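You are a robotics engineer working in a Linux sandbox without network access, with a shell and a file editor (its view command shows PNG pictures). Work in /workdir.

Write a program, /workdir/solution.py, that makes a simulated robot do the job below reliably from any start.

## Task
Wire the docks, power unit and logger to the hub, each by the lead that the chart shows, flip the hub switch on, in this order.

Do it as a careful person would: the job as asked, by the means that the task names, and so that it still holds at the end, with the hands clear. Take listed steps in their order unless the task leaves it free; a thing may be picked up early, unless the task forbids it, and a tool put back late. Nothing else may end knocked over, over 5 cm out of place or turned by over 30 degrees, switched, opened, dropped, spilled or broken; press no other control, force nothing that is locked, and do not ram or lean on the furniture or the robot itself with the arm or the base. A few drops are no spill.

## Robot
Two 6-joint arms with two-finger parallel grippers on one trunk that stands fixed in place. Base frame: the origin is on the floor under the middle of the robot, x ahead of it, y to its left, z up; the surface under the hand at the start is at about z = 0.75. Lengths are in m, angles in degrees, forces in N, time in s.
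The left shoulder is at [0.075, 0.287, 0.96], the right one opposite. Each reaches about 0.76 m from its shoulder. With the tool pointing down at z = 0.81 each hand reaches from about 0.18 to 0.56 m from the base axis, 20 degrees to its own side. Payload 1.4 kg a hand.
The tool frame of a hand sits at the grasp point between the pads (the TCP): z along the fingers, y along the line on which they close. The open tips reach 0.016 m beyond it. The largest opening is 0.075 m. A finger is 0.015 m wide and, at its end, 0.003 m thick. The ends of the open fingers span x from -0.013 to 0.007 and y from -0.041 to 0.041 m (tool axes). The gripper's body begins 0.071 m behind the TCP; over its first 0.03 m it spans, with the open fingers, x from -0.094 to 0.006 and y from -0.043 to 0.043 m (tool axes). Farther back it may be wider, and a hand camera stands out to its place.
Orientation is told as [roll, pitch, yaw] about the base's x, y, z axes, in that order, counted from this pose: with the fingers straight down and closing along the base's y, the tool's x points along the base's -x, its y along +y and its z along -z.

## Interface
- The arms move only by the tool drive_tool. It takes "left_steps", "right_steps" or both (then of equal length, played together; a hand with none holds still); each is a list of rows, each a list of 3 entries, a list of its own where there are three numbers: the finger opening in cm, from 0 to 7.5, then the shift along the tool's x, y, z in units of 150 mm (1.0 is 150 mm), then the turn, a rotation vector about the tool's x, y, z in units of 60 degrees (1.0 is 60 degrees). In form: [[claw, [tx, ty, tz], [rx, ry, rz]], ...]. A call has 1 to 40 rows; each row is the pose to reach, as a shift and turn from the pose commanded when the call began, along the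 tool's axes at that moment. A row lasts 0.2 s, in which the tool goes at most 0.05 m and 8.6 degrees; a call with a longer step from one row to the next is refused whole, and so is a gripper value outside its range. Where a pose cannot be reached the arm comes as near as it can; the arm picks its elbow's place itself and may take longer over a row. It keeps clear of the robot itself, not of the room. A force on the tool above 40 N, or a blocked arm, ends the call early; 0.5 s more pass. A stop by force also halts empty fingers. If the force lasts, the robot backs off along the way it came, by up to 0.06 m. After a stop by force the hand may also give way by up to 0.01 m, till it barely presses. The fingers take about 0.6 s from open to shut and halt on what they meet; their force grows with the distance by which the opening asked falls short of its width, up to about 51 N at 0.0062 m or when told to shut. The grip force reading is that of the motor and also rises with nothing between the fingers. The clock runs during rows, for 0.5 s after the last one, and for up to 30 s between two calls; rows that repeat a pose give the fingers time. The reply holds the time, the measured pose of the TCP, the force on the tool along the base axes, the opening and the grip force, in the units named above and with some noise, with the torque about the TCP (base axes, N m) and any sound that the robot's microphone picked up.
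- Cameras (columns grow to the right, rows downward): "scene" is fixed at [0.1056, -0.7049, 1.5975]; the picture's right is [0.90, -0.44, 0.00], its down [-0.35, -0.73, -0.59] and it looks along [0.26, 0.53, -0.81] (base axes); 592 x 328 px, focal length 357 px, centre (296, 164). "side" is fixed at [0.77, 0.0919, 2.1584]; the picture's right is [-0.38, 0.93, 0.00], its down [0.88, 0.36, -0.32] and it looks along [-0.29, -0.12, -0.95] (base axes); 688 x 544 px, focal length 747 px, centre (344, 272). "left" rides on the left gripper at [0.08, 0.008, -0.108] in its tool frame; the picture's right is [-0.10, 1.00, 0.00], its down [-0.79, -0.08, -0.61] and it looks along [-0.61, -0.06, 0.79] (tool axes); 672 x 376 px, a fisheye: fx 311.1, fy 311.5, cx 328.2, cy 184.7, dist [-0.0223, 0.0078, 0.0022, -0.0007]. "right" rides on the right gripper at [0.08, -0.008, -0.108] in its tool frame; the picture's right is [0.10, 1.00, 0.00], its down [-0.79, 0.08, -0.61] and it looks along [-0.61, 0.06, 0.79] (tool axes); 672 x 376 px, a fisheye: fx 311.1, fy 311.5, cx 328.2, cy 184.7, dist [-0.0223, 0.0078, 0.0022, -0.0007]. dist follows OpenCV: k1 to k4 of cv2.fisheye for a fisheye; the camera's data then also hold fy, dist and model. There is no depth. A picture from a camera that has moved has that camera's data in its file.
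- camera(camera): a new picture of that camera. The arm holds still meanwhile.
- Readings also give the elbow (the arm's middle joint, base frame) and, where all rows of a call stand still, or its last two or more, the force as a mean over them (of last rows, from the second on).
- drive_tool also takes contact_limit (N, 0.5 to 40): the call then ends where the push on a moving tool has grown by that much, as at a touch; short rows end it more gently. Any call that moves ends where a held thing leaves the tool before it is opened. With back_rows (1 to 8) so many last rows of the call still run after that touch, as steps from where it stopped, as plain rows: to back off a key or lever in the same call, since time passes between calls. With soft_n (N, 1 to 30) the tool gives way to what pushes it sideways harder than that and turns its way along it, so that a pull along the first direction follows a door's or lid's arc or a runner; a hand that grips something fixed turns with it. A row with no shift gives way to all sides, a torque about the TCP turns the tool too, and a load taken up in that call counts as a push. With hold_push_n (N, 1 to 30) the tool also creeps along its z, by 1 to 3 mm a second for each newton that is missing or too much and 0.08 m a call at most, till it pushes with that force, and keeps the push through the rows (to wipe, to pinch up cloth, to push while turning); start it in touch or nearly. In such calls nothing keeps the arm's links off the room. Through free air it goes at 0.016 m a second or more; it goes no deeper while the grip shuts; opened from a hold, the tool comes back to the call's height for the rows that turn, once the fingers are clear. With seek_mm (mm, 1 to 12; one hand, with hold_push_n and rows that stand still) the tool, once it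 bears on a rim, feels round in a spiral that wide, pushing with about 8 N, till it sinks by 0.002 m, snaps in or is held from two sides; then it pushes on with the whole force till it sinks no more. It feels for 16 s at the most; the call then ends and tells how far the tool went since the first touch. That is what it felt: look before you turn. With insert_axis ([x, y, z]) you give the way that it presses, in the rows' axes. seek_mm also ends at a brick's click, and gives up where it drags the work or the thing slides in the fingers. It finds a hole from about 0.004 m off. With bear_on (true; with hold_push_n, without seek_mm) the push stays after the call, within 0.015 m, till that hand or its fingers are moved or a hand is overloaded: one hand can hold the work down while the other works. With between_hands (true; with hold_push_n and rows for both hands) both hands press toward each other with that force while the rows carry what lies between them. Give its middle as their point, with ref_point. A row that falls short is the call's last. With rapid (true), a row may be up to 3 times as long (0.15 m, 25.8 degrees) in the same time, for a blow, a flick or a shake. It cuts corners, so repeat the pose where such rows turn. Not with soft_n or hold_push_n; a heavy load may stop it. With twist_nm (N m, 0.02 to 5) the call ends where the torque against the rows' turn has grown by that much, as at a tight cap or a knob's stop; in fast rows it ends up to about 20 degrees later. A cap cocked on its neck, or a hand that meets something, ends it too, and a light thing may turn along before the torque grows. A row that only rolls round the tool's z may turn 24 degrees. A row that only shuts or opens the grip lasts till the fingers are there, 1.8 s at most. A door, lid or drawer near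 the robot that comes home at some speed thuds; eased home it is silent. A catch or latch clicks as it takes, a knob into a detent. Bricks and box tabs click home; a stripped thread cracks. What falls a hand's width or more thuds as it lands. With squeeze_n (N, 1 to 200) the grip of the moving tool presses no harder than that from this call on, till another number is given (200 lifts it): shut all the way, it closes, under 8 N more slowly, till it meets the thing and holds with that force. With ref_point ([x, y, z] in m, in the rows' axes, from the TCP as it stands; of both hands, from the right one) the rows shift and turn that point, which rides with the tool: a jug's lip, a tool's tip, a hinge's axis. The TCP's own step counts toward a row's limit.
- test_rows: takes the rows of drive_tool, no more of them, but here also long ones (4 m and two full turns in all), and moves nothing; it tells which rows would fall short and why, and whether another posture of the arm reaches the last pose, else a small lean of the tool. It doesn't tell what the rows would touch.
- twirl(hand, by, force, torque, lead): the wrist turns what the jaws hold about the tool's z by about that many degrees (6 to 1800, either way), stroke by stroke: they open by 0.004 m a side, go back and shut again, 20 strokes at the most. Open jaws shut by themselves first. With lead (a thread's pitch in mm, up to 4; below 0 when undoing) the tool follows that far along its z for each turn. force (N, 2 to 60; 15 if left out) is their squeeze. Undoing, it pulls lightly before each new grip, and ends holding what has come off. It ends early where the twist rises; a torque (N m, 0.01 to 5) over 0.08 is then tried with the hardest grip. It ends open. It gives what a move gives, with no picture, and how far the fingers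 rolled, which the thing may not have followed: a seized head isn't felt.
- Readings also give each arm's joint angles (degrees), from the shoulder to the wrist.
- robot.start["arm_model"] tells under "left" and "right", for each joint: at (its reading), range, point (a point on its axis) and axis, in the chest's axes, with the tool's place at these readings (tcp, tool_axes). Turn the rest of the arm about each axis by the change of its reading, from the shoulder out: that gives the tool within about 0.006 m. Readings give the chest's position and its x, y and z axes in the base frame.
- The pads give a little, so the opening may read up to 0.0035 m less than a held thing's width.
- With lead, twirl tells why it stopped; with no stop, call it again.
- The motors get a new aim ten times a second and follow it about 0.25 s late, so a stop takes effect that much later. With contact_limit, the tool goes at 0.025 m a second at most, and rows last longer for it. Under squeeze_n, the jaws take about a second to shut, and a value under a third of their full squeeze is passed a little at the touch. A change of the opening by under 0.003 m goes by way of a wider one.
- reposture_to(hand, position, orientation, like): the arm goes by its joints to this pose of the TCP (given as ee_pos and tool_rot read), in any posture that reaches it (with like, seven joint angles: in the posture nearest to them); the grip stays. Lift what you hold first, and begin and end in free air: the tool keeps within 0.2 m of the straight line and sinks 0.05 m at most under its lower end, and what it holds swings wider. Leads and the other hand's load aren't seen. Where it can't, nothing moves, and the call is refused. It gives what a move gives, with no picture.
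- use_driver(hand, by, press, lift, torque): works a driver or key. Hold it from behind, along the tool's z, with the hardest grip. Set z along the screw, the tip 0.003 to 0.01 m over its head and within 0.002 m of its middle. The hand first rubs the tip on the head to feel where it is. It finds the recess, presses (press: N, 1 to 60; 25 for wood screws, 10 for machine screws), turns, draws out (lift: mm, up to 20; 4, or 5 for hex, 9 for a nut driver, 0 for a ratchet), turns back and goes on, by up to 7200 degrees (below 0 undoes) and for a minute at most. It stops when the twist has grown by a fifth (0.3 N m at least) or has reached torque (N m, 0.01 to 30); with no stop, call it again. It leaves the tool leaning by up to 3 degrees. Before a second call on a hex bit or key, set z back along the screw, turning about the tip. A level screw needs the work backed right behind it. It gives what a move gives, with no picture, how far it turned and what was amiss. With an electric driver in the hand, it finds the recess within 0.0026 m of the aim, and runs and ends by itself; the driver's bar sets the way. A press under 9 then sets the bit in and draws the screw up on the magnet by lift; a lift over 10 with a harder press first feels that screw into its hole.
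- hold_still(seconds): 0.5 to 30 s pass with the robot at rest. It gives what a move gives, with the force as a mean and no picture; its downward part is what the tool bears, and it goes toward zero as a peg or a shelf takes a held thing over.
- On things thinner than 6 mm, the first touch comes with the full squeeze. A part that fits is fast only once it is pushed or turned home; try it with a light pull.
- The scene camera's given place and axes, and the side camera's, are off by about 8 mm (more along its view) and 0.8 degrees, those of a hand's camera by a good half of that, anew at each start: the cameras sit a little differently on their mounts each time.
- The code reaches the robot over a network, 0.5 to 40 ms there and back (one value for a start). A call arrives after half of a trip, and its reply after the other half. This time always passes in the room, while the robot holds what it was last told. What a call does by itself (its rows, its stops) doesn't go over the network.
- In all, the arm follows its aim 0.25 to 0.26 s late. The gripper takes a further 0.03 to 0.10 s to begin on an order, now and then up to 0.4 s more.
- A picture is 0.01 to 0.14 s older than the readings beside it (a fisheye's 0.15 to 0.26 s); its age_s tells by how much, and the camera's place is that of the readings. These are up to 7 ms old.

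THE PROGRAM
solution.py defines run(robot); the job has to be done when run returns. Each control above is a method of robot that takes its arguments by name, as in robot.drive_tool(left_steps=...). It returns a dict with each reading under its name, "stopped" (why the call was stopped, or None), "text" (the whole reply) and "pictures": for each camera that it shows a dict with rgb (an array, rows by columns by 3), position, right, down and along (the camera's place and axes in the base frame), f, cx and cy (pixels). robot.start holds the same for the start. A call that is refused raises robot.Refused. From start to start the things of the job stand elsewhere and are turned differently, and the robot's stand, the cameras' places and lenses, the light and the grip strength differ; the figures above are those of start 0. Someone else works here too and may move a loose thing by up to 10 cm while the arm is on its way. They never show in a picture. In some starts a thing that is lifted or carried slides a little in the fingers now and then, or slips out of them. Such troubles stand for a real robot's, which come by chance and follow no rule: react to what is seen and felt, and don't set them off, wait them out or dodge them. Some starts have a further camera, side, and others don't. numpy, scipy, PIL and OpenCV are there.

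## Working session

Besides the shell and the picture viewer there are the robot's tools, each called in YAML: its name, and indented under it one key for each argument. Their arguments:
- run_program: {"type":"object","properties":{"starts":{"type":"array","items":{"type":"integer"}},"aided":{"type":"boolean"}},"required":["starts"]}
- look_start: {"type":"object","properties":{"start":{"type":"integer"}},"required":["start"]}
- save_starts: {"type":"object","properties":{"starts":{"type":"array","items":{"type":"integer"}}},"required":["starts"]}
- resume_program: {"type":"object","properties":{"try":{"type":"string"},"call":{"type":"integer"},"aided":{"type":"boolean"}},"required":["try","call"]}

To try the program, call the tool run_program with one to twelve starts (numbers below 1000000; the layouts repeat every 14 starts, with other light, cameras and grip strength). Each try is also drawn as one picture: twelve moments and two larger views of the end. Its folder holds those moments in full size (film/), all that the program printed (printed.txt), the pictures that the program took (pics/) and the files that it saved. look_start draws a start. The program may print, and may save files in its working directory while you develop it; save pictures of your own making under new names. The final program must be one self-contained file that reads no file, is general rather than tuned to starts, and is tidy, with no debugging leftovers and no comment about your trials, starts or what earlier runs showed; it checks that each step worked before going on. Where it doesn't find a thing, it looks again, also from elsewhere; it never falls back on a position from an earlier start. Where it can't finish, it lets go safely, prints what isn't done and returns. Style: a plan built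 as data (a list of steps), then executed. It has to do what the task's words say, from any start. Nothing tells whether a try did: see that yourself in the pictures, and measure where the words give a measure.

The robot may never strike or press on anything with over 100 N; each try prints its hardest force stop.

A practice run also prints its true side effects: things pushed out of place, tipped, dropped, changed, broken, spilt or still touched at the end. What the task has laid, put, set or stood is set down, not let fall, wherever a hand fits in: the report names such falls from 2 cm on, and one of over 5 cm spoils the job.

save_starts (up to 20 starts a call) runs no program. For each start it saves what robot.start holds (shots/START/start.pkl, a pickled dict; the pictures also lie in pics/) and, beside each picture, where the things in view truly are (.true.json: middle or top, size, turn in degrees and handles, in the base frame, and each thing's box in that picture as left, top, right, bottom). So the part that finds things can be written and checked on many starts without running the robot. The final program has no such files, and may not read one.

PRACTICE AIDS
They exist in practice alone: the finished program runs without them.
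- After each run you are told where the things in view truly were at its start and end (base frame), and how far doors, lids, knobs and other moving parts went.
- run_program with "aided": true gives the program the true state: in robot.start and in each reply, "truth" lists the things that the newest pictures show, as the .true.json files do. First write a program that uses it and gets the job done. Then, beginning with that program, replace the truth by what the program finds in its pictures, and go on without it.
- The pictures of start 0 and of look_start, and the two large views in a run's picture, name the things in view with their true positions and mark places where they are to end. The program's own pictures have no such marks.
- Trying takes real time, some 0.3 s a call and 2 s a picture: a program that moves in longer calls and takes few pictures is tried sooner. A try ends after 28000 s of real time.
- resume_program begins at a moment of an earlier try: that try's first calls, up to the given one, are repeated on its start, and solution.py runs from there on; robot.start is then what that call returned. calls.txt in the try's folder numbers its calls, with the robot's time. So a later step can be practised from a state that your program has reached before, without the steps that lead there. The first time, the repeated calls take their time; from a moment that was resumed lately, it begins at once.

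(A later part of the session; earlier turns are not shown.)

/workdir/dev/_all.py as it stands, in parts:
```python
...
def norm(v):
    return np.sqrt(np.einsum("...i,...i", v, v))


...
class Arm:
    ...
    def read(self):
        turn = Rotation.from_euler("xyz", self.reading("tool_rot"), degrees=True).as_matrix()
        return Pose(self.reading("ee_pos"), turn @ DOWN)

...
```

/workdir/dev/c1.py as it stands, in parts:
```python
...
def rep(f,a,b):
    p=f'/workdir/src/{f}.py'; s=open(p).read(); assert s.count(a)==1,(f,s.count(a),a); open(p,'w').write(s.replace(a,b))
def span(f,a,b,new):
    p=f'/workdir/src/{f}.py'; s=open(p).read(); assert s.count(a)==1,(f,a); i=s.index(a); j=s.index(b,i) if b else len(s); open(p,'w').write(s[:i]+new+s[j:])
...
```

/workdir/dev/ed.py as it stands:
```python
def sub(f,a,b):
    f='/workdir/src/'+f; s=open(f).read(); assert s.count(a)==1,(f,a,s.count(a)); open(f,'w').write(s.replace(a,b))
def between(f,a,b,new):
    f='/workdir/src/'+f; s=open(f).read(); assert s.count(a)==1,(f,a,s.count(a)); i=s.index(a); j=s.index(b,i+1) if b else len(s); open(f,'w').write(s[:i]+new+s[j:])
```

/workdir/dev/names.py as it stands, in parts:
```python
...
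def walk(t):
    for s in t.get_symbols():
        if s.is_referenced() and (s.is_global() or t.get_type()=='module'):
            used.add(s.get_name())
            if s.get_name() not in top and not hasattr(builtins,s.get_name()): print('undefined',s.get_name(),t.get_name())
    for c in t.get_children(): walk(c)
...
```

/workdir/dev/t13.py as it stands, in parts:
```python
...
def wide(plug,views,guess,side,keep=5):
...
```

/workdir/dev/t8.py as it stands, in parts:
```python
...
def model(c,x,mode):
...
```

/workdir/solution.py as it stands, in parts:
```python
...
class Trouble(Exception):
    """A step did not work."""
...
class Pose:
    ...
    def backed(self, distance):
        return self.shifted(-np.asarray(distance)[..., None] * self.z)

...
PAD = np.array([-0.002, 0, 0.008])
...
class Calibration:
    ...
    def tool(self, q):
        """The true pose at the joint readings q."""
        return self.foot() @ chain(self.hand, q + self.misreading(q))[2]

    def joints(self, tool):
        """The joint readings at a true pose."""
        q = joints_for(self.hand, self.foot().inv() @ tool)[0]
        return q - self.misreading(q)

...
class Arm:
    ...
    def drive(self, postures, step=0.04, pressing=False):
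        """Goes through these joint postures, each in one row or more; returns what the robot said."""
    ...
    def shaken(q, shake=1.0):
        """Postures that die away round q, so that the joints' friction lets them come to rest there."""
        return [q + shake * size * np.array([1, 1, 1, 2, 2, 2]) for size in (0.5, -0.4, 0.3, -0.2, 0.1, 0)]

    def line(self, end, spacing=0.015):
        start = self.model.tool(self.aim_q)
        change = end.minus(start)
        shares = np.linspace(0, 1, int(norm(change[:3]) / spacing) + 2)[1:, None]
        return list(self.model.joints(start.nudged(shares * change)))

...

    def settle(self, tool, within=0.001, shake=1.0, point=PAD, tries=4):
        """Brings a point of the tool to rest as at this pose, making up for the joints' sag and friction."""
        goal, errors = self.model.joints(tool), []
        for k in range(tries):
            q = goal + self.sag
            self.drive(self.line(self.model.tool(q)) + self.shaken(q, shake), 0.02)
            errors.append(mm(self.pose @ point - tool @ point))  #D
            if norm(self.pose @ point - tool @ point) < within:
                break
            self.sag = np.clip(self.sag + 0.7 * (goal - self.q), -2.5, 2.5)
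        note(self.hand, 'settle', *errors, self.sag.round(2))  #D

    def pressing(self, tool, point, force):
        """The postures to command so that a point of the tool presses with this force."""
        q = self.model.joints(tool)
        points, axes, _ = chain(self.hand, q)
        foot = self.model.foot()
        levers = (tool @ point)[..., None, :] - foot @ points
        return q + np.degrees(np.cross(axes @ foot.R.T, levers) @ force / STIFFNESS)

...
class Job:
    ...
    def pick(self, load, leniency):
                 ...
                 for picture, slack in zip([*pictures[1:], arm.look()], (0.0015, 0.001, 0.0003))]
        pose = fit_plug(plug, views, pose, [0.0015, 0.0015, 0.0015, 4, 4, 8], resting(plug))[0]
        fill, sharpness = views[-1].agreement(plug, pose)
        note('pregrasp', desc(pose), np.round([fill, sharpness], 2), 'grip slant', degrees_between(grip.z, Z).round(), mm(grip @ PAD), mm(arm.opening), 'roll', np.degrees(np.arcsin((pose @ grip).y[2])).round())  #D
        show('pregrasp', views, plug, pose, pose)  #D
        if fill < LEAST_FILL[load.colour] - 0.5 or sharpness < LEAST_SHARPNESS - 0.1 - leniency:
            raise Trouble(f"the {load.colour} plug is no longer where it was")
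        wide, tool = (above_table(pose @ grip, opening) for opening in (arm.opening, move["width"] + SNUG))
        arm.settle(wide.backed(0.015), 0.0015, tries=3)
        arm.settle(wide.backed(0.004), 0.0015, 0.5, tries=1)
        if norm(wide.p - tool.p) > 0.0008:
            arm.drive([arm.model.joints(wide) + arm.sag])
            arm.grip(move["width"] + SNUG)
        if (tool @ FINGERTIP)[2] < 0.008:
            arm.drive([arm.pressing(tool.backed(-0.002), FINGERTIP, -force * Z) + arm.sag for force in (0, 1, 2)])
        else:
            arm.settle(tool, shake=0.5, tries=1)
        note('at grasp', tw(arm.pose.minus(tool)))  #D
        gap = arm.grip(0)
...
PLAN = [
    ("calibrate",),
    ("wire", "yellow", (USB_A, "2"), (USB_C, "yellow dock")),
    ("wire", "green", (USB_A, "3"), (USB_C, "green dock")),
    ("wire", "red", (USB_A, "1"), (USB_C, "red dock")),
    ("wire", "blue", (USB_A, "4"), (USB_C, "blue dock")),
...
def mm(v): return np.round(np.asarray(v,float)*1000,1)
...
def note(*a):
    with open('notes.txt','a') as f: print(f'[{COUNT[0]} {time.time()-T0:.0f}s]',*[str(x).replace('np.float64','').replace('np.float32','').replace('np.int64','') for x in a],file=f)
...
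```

View /workdir/view/a.png

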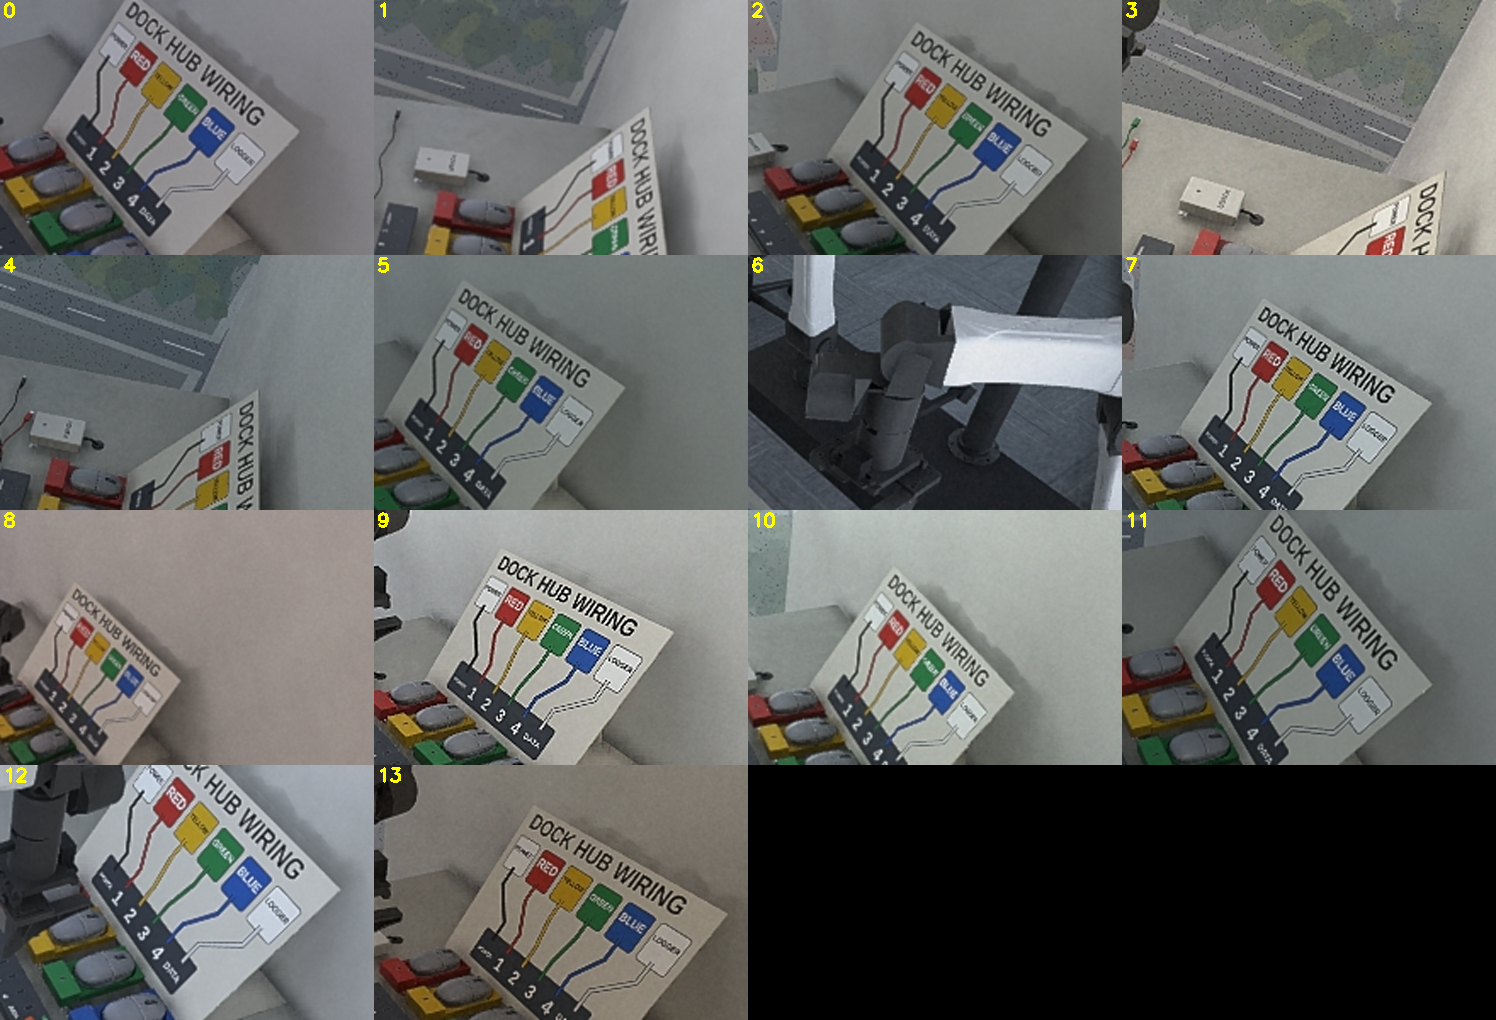

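```bash
cd /workdir/runs; cat > /tmp/st.py <<'EOF'
import re,glob,numpy as np
rows=[]
for f in sorted(glob.glob('03[678]_start*/notes.txt')):
    L=open(f).read().split('\n')
    for i,l in enumerate(L):
        if ' pregrasp ' in l:
            seq=[];out=''
            for m in L[i+1:i+14]:
                if ' settle ' in m:
                    errs=re.findall(r'\[([-\d. ]+)\]',m.split('settle')[1])[:-1]
                    seq.append([np.linalg.norm([float(x) for x in e.split()]) for e in errs])
                elif 'TROUBLE' in m: out='T:'+m.split('TROUBLE')[1][:60]; break
                elif 'travel' in m or 'lay out' in m or ' plan ' in m or 'way out' in m: out='ok'; break
            if seq: rows.append((seq[0][-1],f.split('/')[0],l.split()[0],[np.round(s,1).tolist() for s in seq],out))
rows.sort(key=lambda r:-r[0])
print(len(rows))
for r in rows[:22]: print(r[1:])
EOF
python3 /tmp/st.py; grep -n -i "force" 038_start34/notes.txt | grep robot | head
```

```text
182
('038_start33', '[1257', [[11.3, 17.8, 23.8], [23.4]], 'T: the fingers are 0.0 mm apart, which does not fit the plug')
('037_start36', '[1070', [[17.2, 15.1, 12.1], [17.6], [18.3]], 'T: the fingers are 0.0 mm apart, which does not fit the plug')
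('038_start34', '[954', [[3.6, 2.0, 5.7], [1.1]], 'ok')
('038_start41', '[489', [[1.9, 2.1, 3.3], [2.7]], 'ok')
('037_start35', '[957', [[2.5, 2.4, 2.7], [1.7]], 'ok')
('037_start36', '[324', [[3.6, 2.6, 2.7], [1.5], [3.0]], 'ok')
('037_start35', '[468', [[3.0, 1.5, 2.6], [1.9], [0.9]], 'ok')
('037_start29', '[921', [[1.7, 2.5, 2.5], [1.5], [0.8]], 'ok')
('038_start33', '[637', [[1.9, 2.9, 2.4], [1.0]], 'ok')
('038_start30', '[582', [[2.9, 1.8, 2.3], [2.4], [1.8]], 'ok')
('038_start33', '[982', [[2.2, 2.0, 2.3], [2.4], [0.8]], 'T: the fingers are 13.4 mm apart, which does not fit the plug')
('037_start39', '[625', [[1.9, 1.8, 2.2], [0.4], [0.8]], 'ok')
('038_start32', '[960', [[3.5, 1.7, 2.2], [0.4]], 'ok')
('038_start34', '[891', [[2.7, 3.2, 2.1], [1.8]], 'T: the fingers are 13.6 mm apart, which does not fit the plug')
('038_start34', '[328', [[2.8, 2.7, 2.1], [0.9]], 'ok')
('038_start50', '[606', [[1.5, 1.7, 2.0], [0.8]], 'ok')
('038_start50', '[1035', [[4.0, 3.3, 2.0], [5.3], [9.2]], 'T: the fingers are 0.0 mm apart, which does not fit the plug')
('038_start34', '[515', [[5.0, 2.6, 1.8], [1.5]], 'ok')
('037_start39', '[801', [[2.0, 1.6, 1.8], [1.1]], 'ok')
('038_start30', '[916', [[4.8, 1.6, 1.7], [1.7]], 'ok')
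('038_start34', '[819', [[2.6, 1.7, 1.7], [0.9], [2.3]], 'ok')
('037_start36', '[940', [[1.8, 1.5, 1.6], [1.2], [2.9]], 'T: the fingers are 0.0 mm apart, which does not fit the plug')
525:[934 1357s]    robot: stopped in row 3 (left hand): the force on the tool passed its limit at 40 N (the readings are from after the stop); the commanded pose is now the measured one
```

```bash
cd /workdir/dev; cat > e1_tmp.py <<'EOF'
from c1 import *
span(A,'    def settle(self, tool,','    def pressing(self','''    def settle(self, tool, within=0.001, shake=1.0, point=PAD, tries=4):
        """Brings a point of the tool to rest as at this pose, making up for sag and friction. Returns how far off it stays."""
        goal = self.model.joints(tool)
        errors = []  #D
        for _ in range(tries):
            q = goal + self.sag
            self.drive(self.line(self.model.tool(q)) + self.shaken(q, shake), 0.02)
            errors.append(mm(self.pose @ point - tool @ point))  #D
            if norm(self.pose @ point - tool @ point) < within:
                break
            self.sag = np.clip(self.sag + 0.7 * (goal - self.q), -2.5, 2.5)
        note(self.hand, 'settle', *errors, self.sag.round(2))  #D
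        return norm(self.pose @ point - tool @ point)

''')
rep(G,'''        arm.settle(wide.backed(0.015), 0.0015, tries=3)
        arm.settle(wide.backed(0.004), 0.0015, 0.5, tries=1)
''','''        for back, shake, tries in ((0.015, 1, 3), (0.004, 0.5, 1)):
            if arm.settle(wide.backed(back), 0.0015, shake, tries=tries) > 0.008:
                raise Trouble("something holds the hand back")
''')
EOF
python3 e1_tmp.py; rm e1_tmp.py
cat > ../src/0_head.txt <<'EOF'
"""Wires the docks, the power unit and the logger to the hub, then switches the hub on.

PLAN, at the end of this file, lists the steps, and Job carries them out. The hands' cameras first
find the devices, which also tells where the hands truly are. For each plug the robot then
  1. finds it on the table by its colour and shape, and picks it up,
  2. passes it from hand to hand until it is held so that it can go in upright,
  3. measures it in the fingers and against its socket, with both hands' cameras,
  4. presses it in until it is heard to snap.
A plug that is dropped, or heard to come out again, is put back before the job goes on.

Lengths are in metres, forces in newtons, and angles in degrees but for rotation vectors.
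"""
EOF
cat > ../src/final.sh <<'EOF'
#!/bin/bash
# final.sh [target]: the tidy build
cd /workdir/src; T=${1:-../solution.py}
(cat 0_head.txt; cat [a-z]_*.py | grep -v '#D$') > $T; python3 -m py_compile $T
EOF
chmod +x ../src/final.sh; ../src/final.sh /tmp/fin.py; wc /tmp/fin.py; cat names.py; python3 names.py /tmp/fin.py; python3 -m pyflakes /tmp/fin.py 2>&1 | head; awk 'length>130' /tmp/fin.py | wc -l;  awk 'length>120' /tmp/fin.py | wc -l; grep -n "#" /tmp/fin.py | grep -v "# ----"
```

```text
  2274  14630 121157 /tmp/fin.py
import ast,sys,builtins,symtable
src=open(sys.argv[1]).read()
t=symtable.symtable(src,'s','exec')
top={s.get_name() for s in t.get_symbols() if s.is_assigned() or s.is_imported() or s.is_namespace()}
used=set()
def walk(t):
    for s in t.get_symbols():
        if s.is_referenced() and (s.is_global() or t.get_type()=='module'):
            used.add(s.get_name())
            if s.get_name() not in top and not hasattr(builtins,s.get_name()): print('undefined',s.get_name(),t.get_name())
    for c in t.get_children(): walk(c)
walk(t)
print('unused',sorted(top-used))
tree=ast.parse(src)
attrs={n.attr for n in ast.walk(tree) if isinstance(n,ast.Attribute) and isinstance(n.ctx,ast.Load)}
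defs={f.name for c in ast.walk(tree) if isinstance(c,ast.ClassDef) for f in c.body if isinstance(f,ast.FunctionDef)}
stores={n.attr for n in ast.walk(tree) if isinstance(n,ast.Attribute) and isinstance(n.ctx,ast.Store)}
print('unused methods',sorted(d for d in defs-attrs if not d.startswith('__')))
print('unused attrs',sorted(stores-attrs))
own={n.attr for n in ast.walk(tree) if isinstance(n,ast.Attribute) and isinstance(n.ctx,ast.Load) and isinstance(n.value,ast.Name) and n.value.id in('self','arm','load','rig','giver','taker','watcher','picture','view','plug','job')}
cls={t.id for c in ast.walk(tree) if isinstance(c,ast.ClassDef) for f in c.body if isinstance(f,ast.Assign) for t in f.targets if isinstance(t,ast.Name)}
print('unknown attrs',sorted(own-defs-stores-cls))
unused ['DEVICE_TOP', 'run']
unused methods ['calibrate', 'switch_on', 'wire']
unused attrs []
unknown attrs []
python3.13: No module named pyflakes
16
55
43:SETBACKS = (Trouble, ValueError, IndexError, cv2.error)  # a fit that breaks down is tried again, like any step
344:# The bench frame lies on the table under the middle of the hub's row of sockets, with x
345:# toward the docks. The devices are screwed down in one set; where it stands is found by sight.
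347:WORK_AREA = np.array([0.46, -0.07, 0.75])  # in the base frame: the search for the bench begins here
362:MOUTH_RISE = 0.001  # a socket's dark mouth is seen this much above the housing's rounded edges
365:KNOB_ON, KNOB_TRAVEL = np.array([0, -0.115, 0.041]), 0.013 * X  # the middle of its top, and its way from OFF to there
496:# A plug's frame lies in the face of its body from which the metal end stands out. z points
497:# to the tip, x along the wide side.
727:MOST_ROWS = 21  # keeps the turn within one call under half a circle
728:FENCE = 0.56  # the arms keep this near to the hub on either side
729:ENOUGH_SIGHTINGS = 7  # of the devices, before a hand's calibration is trusted
921:    HOOKS = [0, 5, 13]  # the balls of the fingertips and the camera
922:    BULKY = ~np.isin(np.arange(22), [0, 1, 2, 5, 6, 7])  # all balls but those of the fingers
996:                self.rig.pops = max(self.rig.pops - 1, pops)  # one pop is that of the plug in hand
1206:        self.spans = NOWHERE[None, [0, 0]] * [[1], [-1]]  # both ends of each standing lead
1207:        self.pops, self.popped_at = 0, np.zeros(3)  # how many plugs were heard to come out, and where the hand was then
1230:# A plug lies flat but goes in upright, and a hand cannot lean that far at the table. So it is
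1231:# mostly passed from hand to hand: one holds the front of its body, the other the rear.
1232:# A grip is the tool's pose in the plug's frame.
1243:ROUND_PICK_COST = 4.0  # a round plug tends to turn in a grip that was taken on the table
1572:FLEX = 0.00035  # how far the arm yields unseen for each newton that it presses with
1573:# For each try at a socket: the way along which the tip first pushes leads aside, how wide it feels round, the hardest press.
1590:    near_metal = (pose.inv() @ PAD)[2] > -0.01  # there a gap that fits the wrong side means that only the metal is held
1904:        tool = tool.shifted(0.8 * min(depths[0] - 0.0025, 0) * unit(tool.z * [1, 1, 0]))  # an early touch: the tip is farther out
```

```bash
cd /workdir/src; for f in [a-z]_*.py; do grep -n -v '#D$' $f | awk -F: -v f=$f '{l=$0; sub(/^[0-9]+:/,"",l); if (length(l)>120) print f":"$0}'; done; head -c 1500 ../runs/038_start34/calls.txt; cat > /tmp/ul.py <<'EOF'
import ast,sys
tree=ast.parse(open('/tmp/fin.py').read())
for f in ast.walk(tree):
    if isinstance(f,ast.FunctionDef):
        st={n.id for n in ast.walk(f) if isinstance(n,ast.Name) and isinstance(n.ctx,ast.Store)}|{a.arg for a in f.args.args}|{h.name for h in ast.walk(f) if isinstance(h,ast.ExceptHandler) and h.name}
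        ld={n.id for n in ast.walk(f) if isinstance(n,ast.Name) and isinstance(n.ctx,ast.Load)}
        u=st-ld-{'_','self'}
        if u: print(f.name,u)
EOF
python3 /tmp/ul.py
```

```text
a_geom.py:209:    squares = dot(points, points)[..., None] - 2 * points @ middles.swapaxes(-1, -2) + dot(middles, middles)[..., None, :]
c_bench.py:19:MOUTHS = {"power unit": (0.0055, 0.0055), "logger": (0.0126, 0.0086), **{name + " dock": (0.0102, 0.0048) for name in DOCK_Y}}
c_bench.py:116:    """Turns the camera until the socket's mouth falls on its place. Returns whether that was seen, past the obstacle's corners."""
c_bench.py:118:    sight, grid = middle - picture.pose.p, np.array([[x, y, 0] for x in np.linspace(-1, 1, 7) for y in np.linspace(-1, 1, 7)])
d_plug.py:39:        """How ill this gap of the fingers fits the body's width and its thickness. A round body may be held across its corners."""
d_plug.py:61:        behind, covered = (cv2.resize(mask.astype(np.uint8), picture.log.shape[1::-1], interpolation=cv2.INTER_NEAREST) > 0
d_plug.py:80:        """For each pose: colour in the outline, its area in view, colour on the metal, sharp edges and all edges in view."""
d_plug.py:99:        before, behind, like = (leave > enter) & (enter < 0), (leave > enter) & (enter > 0), self.picture.sample(metal, self.like)
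d_plug.py:149:        return 8 * np.exp(-(tipped / 0.1) ** 2 - (low / 0.002) ** 2) - (np.minimum(low, 0) / 0.001) ** 2 - 2 * np.tanh(low / 0.01)
d_plug.py:156:        return max((fit_plug(plug, views, pose, [0.002, 0.002, 0.002, 8, 8, 20], resting(plug), 12, 150) for pose in poses),
d_plug.py:175:        spots = picture.pose.p + rays[:, None] * ((picture.pose.p[2] - heights.ravel()) / np.maximum(-rays[:, 2:], 0.01))[..., None]
e_arm.py:306:        hand, motor = hand_shape(max(self.opening, 0.012)).balls, joints[..., 4, :] + 0.055 * SIDE[self.hand] * axes[..., 4, :]
e_arm.py:337:        """Postures that draw the empty fingers back along their own line, out of any loop of a lead, as far as there is room."""
e_arm.py:347:        costs = np.where(np.cumprod(free | (backs == 0), 1), caught + 0.01 * backs + 0.015 * (lifts + norm(leans)), np.inf)
e_arm.py:367:            ways = np.concatenate([np.tile(start, (count, 1, 1)), self.model.joints(vias), np.tile(goal, (count, 1, 1))], 1)
e_arm.py:405:                 + 0.005 * np.abs(q - self.aim_q).max(-1) + 3 * (farther + aside ** 2)[keep] + 0.3 * np.abs(tools.x[:, 1]))
e_arm.py:424:        """Brings a point of the tool to rest as at this pose, making up for sag and friction. Returns how far off it stays."""
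f_plan.py:164:        self.reach = {hand: [self.reach_with(arm, grip) for grip in self.grips[:, CENTRE]] for hand, arm in rig.arms.items()}
f_plan.py:182:        rows, columns = RANDOM.choice(np.flatnonzero(np.abs(SLANTS) > 50), count), RANDOM.integers(len(STATIONS), size=count)
f_plan.py:217:            room = np.minimum(clearance(tools, gaps, self.rig.boxes), clearance(tools.backed(0.02), gaps, self.rig.boxes))
f_plan.py:289:                                     + load.kink(twists(seat, arm.winding(seat, grips[:, CENTRE])))[:, None] for seat in load.seats]
f_plan.py:330:                chain.append({"place": met.get(key), "grips": grips[two], "station": next_column, "onward": onward[next_row]})
f_plan.py:334:                move = {"arm": arms[first], "passes": chain, "seat": load.seats[seatings[hand][:, row, column].argmin()]}
g_job.py:7:# For each try at a socket: the way along which the tip first pushes leads aside, how wide it feels round, the hardest press.
g_job.py:30:    return Pose.from_axes(pose @ MIDDLE * [1, 0, 1] + BODY / 2 * along, np.cross(across, along) if side else across, along), side
g_job.py:53:            for x, y, z, yaw, lean in takewhile(lambda _: len(arm.model.sightings) < ENOUGH_SIGHTINGS, LEARNING_POSES * 2):
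g_job.py:54:                tools = Pose([x, side * y, z], tool_axes(side * yaw, lean)).shifted(np.linspace(0, -0.12, 9)[:, None] * X)
g_job.py:103:        """Takes a close look at what may be the plug. Returns its pose, two pictures if it is, and whether it surely is not."""
g_job.py:111:            return picture.sees(picture.project(pose @ (1.3 * load.plug.corners)), norm(pose.p - picture.pose.p) - 0.02).mean() > 0.84
g_job.py:114:            apart = sum(np.minimum(degrees_between(sights, pose.p - picture.pose.p), 40) / 12 for picture in pictures + spurned)
g_job.py:140:            if sum(map(framed, pictures)) == 2 and fill[0] > least_fill - 0.4 and sharpness[0] > LEAST_SHARPNESS - 0.07 - leniency:
g_job.py:195:            pose, score = fit_plug(load.plug, views, start, np.concatenate([np.where(loose, slide, 0.0004), np.where(loose, 1.5, turn)]))
g_job.py:223:        views = [View(picture, load.colour, pose @ MIDDLE, slack=slack, in_hand=True) for picture, slack in zip(pictures, slacks)]
g_job.py:259:        """For each line of sight, the share of the points that are not hidden and have nothing of this colour behind them."""
g_job.py:265:        """Lets the other hand look from the side at the plug in this one, along a new line of sight that is added to sights."""
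g_job.py:272:            return (4 * np.minimum(np.abs(lines @ arm.pose.y), 0.8) - 6 * np.maximum(np.abs(lines[:, 2] + 0.42) - 0.15, 0)
g_job.py:284:        """Measures the plug against its socket. Returns the tool's pose with the tip at the mouth, and the tip in the tool's frame."""
g_job.py:360:        tool = tool.shifted(0.8 * min(depths[0] - 0.0025, 0) * unit(tool.z * [1, 1, 0]))  # an early touch: the tip is farther out
g_job.py:371:            said = arm.drive([pushing(0.7 * length, 6)] + [pushing(length, 11, tilt=tilt) for tilt in tilts], pressing=True)
g_job.py:405:        rig.boxes = np.vstack([FIXTURES] + [[*seat.p[:2] - load.plug.size / 2, 0, *seat.p[:2] + load.plug.size / 2, seat.p[2] - CORD_END[2]]
g_job.py:409:        rig.spans = np.array([rig.spans[0]] + [[seat @ CORD_END for load, seat in plugs if load.colour == colour] for colour in self.arches])
g_job.py:417:        """Grips the plug in this socket, in such a way that it can be pressed home. Returns the arm, or None if no plug is there."""
g_job.py:419:        costs = {arm: self.planner.seating(arm, load.plug, seat, grips) + weakness(load.plug, grips) for arm in self.arms.values()}
g_job.py:463:        """Lifts the lead until it hangs, free of any that lay on it, and lets its far end down in the open, away from the socket."""
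g_job.py:473:                 + 2 * tools.z[:, 2] - 2 * plugs.z @ unit(socket - far) + 0.005 * np.abs(arm.model.joints(tools) - arm.q).max(-1))
g_job.py:484:        """Sets the plug down in front of the hub, so that a loose lead lies straight and well within the table's edge."""
g_job.py:488:        tools = above_table(tools.shifted((0.007 - (tools @ load.pose @ load.plug.corners)[..., 2].min(1))[:, None] * Z), arm.gap + PLAY)
g_job.py:491:                 + 3 * np.abs(plugs.z[:, 2]) + 2 * dot(plugs.z, unit(load.far - plugs.p)) + 5 * norm(tools.p - arm.pose.p))
g_job.py:494:            costs += 5 * norm(tails - load.far) + 60 * norm(np.maximum(np.abs(tails[:, :2] + [0.12, 0]) - [0.04, 0.42], 0))
g_job.py:528:        """Takes the plug in hand one move nearer to its socket. One that sits badly is set down, to be picked up anew."""
g_job.py:595:        """Accounts for the plugs that were heard to come out, by trying the doubtful ones: ill seen, small, or near the noise."""
g_job.py:596:        sureness = {socket: self.sureness(socket) - 0.1 * (load.plug is USB_C) + 0.8 * min(norm(seat.p - self.rig.popped_at), 0.25)
g_job.py:612:        """The plug to see to next. After every other failure that is the lead's other one, even if it is in its socket."""
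g_job.py:620:                load.spot, load.far, load.fast = (SOCKETS[load.socket] if mate.fast else mate.far) * [1, 1, 0], seat @ CORD_END, True
g_job.py:683:        arm.drive([arm.pressing(tool.shifted(share * (way * X + 0.002 * ahead)), PAD, share ** 0.5 * force * ahead) + arm.sag
1 0.2 s test_rows
2 2.9 s drive_tool
3 3.0 s test_rows
4 4.7 s drive_tool
5 4.8 s test_rows
6 8.1 s drive_tool
7 8.1 s camera
8 10.2 s test_rows
9 12.1 s drive_tool
10 12.1 s camera
11 12.9 s test_rows
12 14.8 s drive_tool
13 14.8 s camera
14 16.1 s test_rows
15 18.6 s drive_tool
16 18.7 s camera
17 19.7 s test_rows
18 22.1 s drive_tool
19 22.1 s camera
20 22.8 s test_rows
21 26.6 s drive_tool
22 26.6 s camera
23 27.4 s test_rows
24 29.7 s drive_tool
25 29.8 s camera
26 30.6 s test_rows
27 34.0 s drive_tool
28 34.0 s camera
29 34.2 s test_rows
30 36.7 s drive_tool
31 36.7 s camera
32 37.1 s test_rows
33 40.0 s drive_tool
34 40.1 s test_rows
35 42.6 s drive_tool
36 42.6 s camera
37 45.5 s test_rows
38 47.7 s drive_tool
39 47.7 s camera
40 48.4 s test_rows
41 50.5 s drive_tool
42 50.5 s camera
43 51.5 s test_rows
44 54.0 s drive_tool
45 54.0 s camera
46 54.8 s test_rows
47 57.0 s drive_tool
48 57.0 s camera
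49 57.9 s test_rows
50 61.8 s drive_tool
51 61.8 s camera
52 62.5 s test_rows
53 64.8 s drive_tool
54 64.8 s camera
55 65.7 s test_rows
56 68.0 s drive_tool
57 68.0 s camera
58 68.3 s test_rows
59 71.2 s drive_tool
60 71.2 s camera
61 71.5 s test_rows
62 73.8 s drive_tool
63 81.6 s hold_still
64 81.7 s test_rows
65 84.2 s drive_tool
66 84.3 s camera
67 85.0 s test_rows
68 87.5 s drive_tool
69 87.5 s camera
70 91.2 s test_rows
71 94.8 s drive_tool
72 94.8 s camera
73 95.5 s test_rows
74 97.9 s drive_tool
75 97.9 s test_rows
76 99.8 s drive_tool
77 99.9 s test_rows
78 101.8 s meeting {'load'}
watch {'cost'}
```

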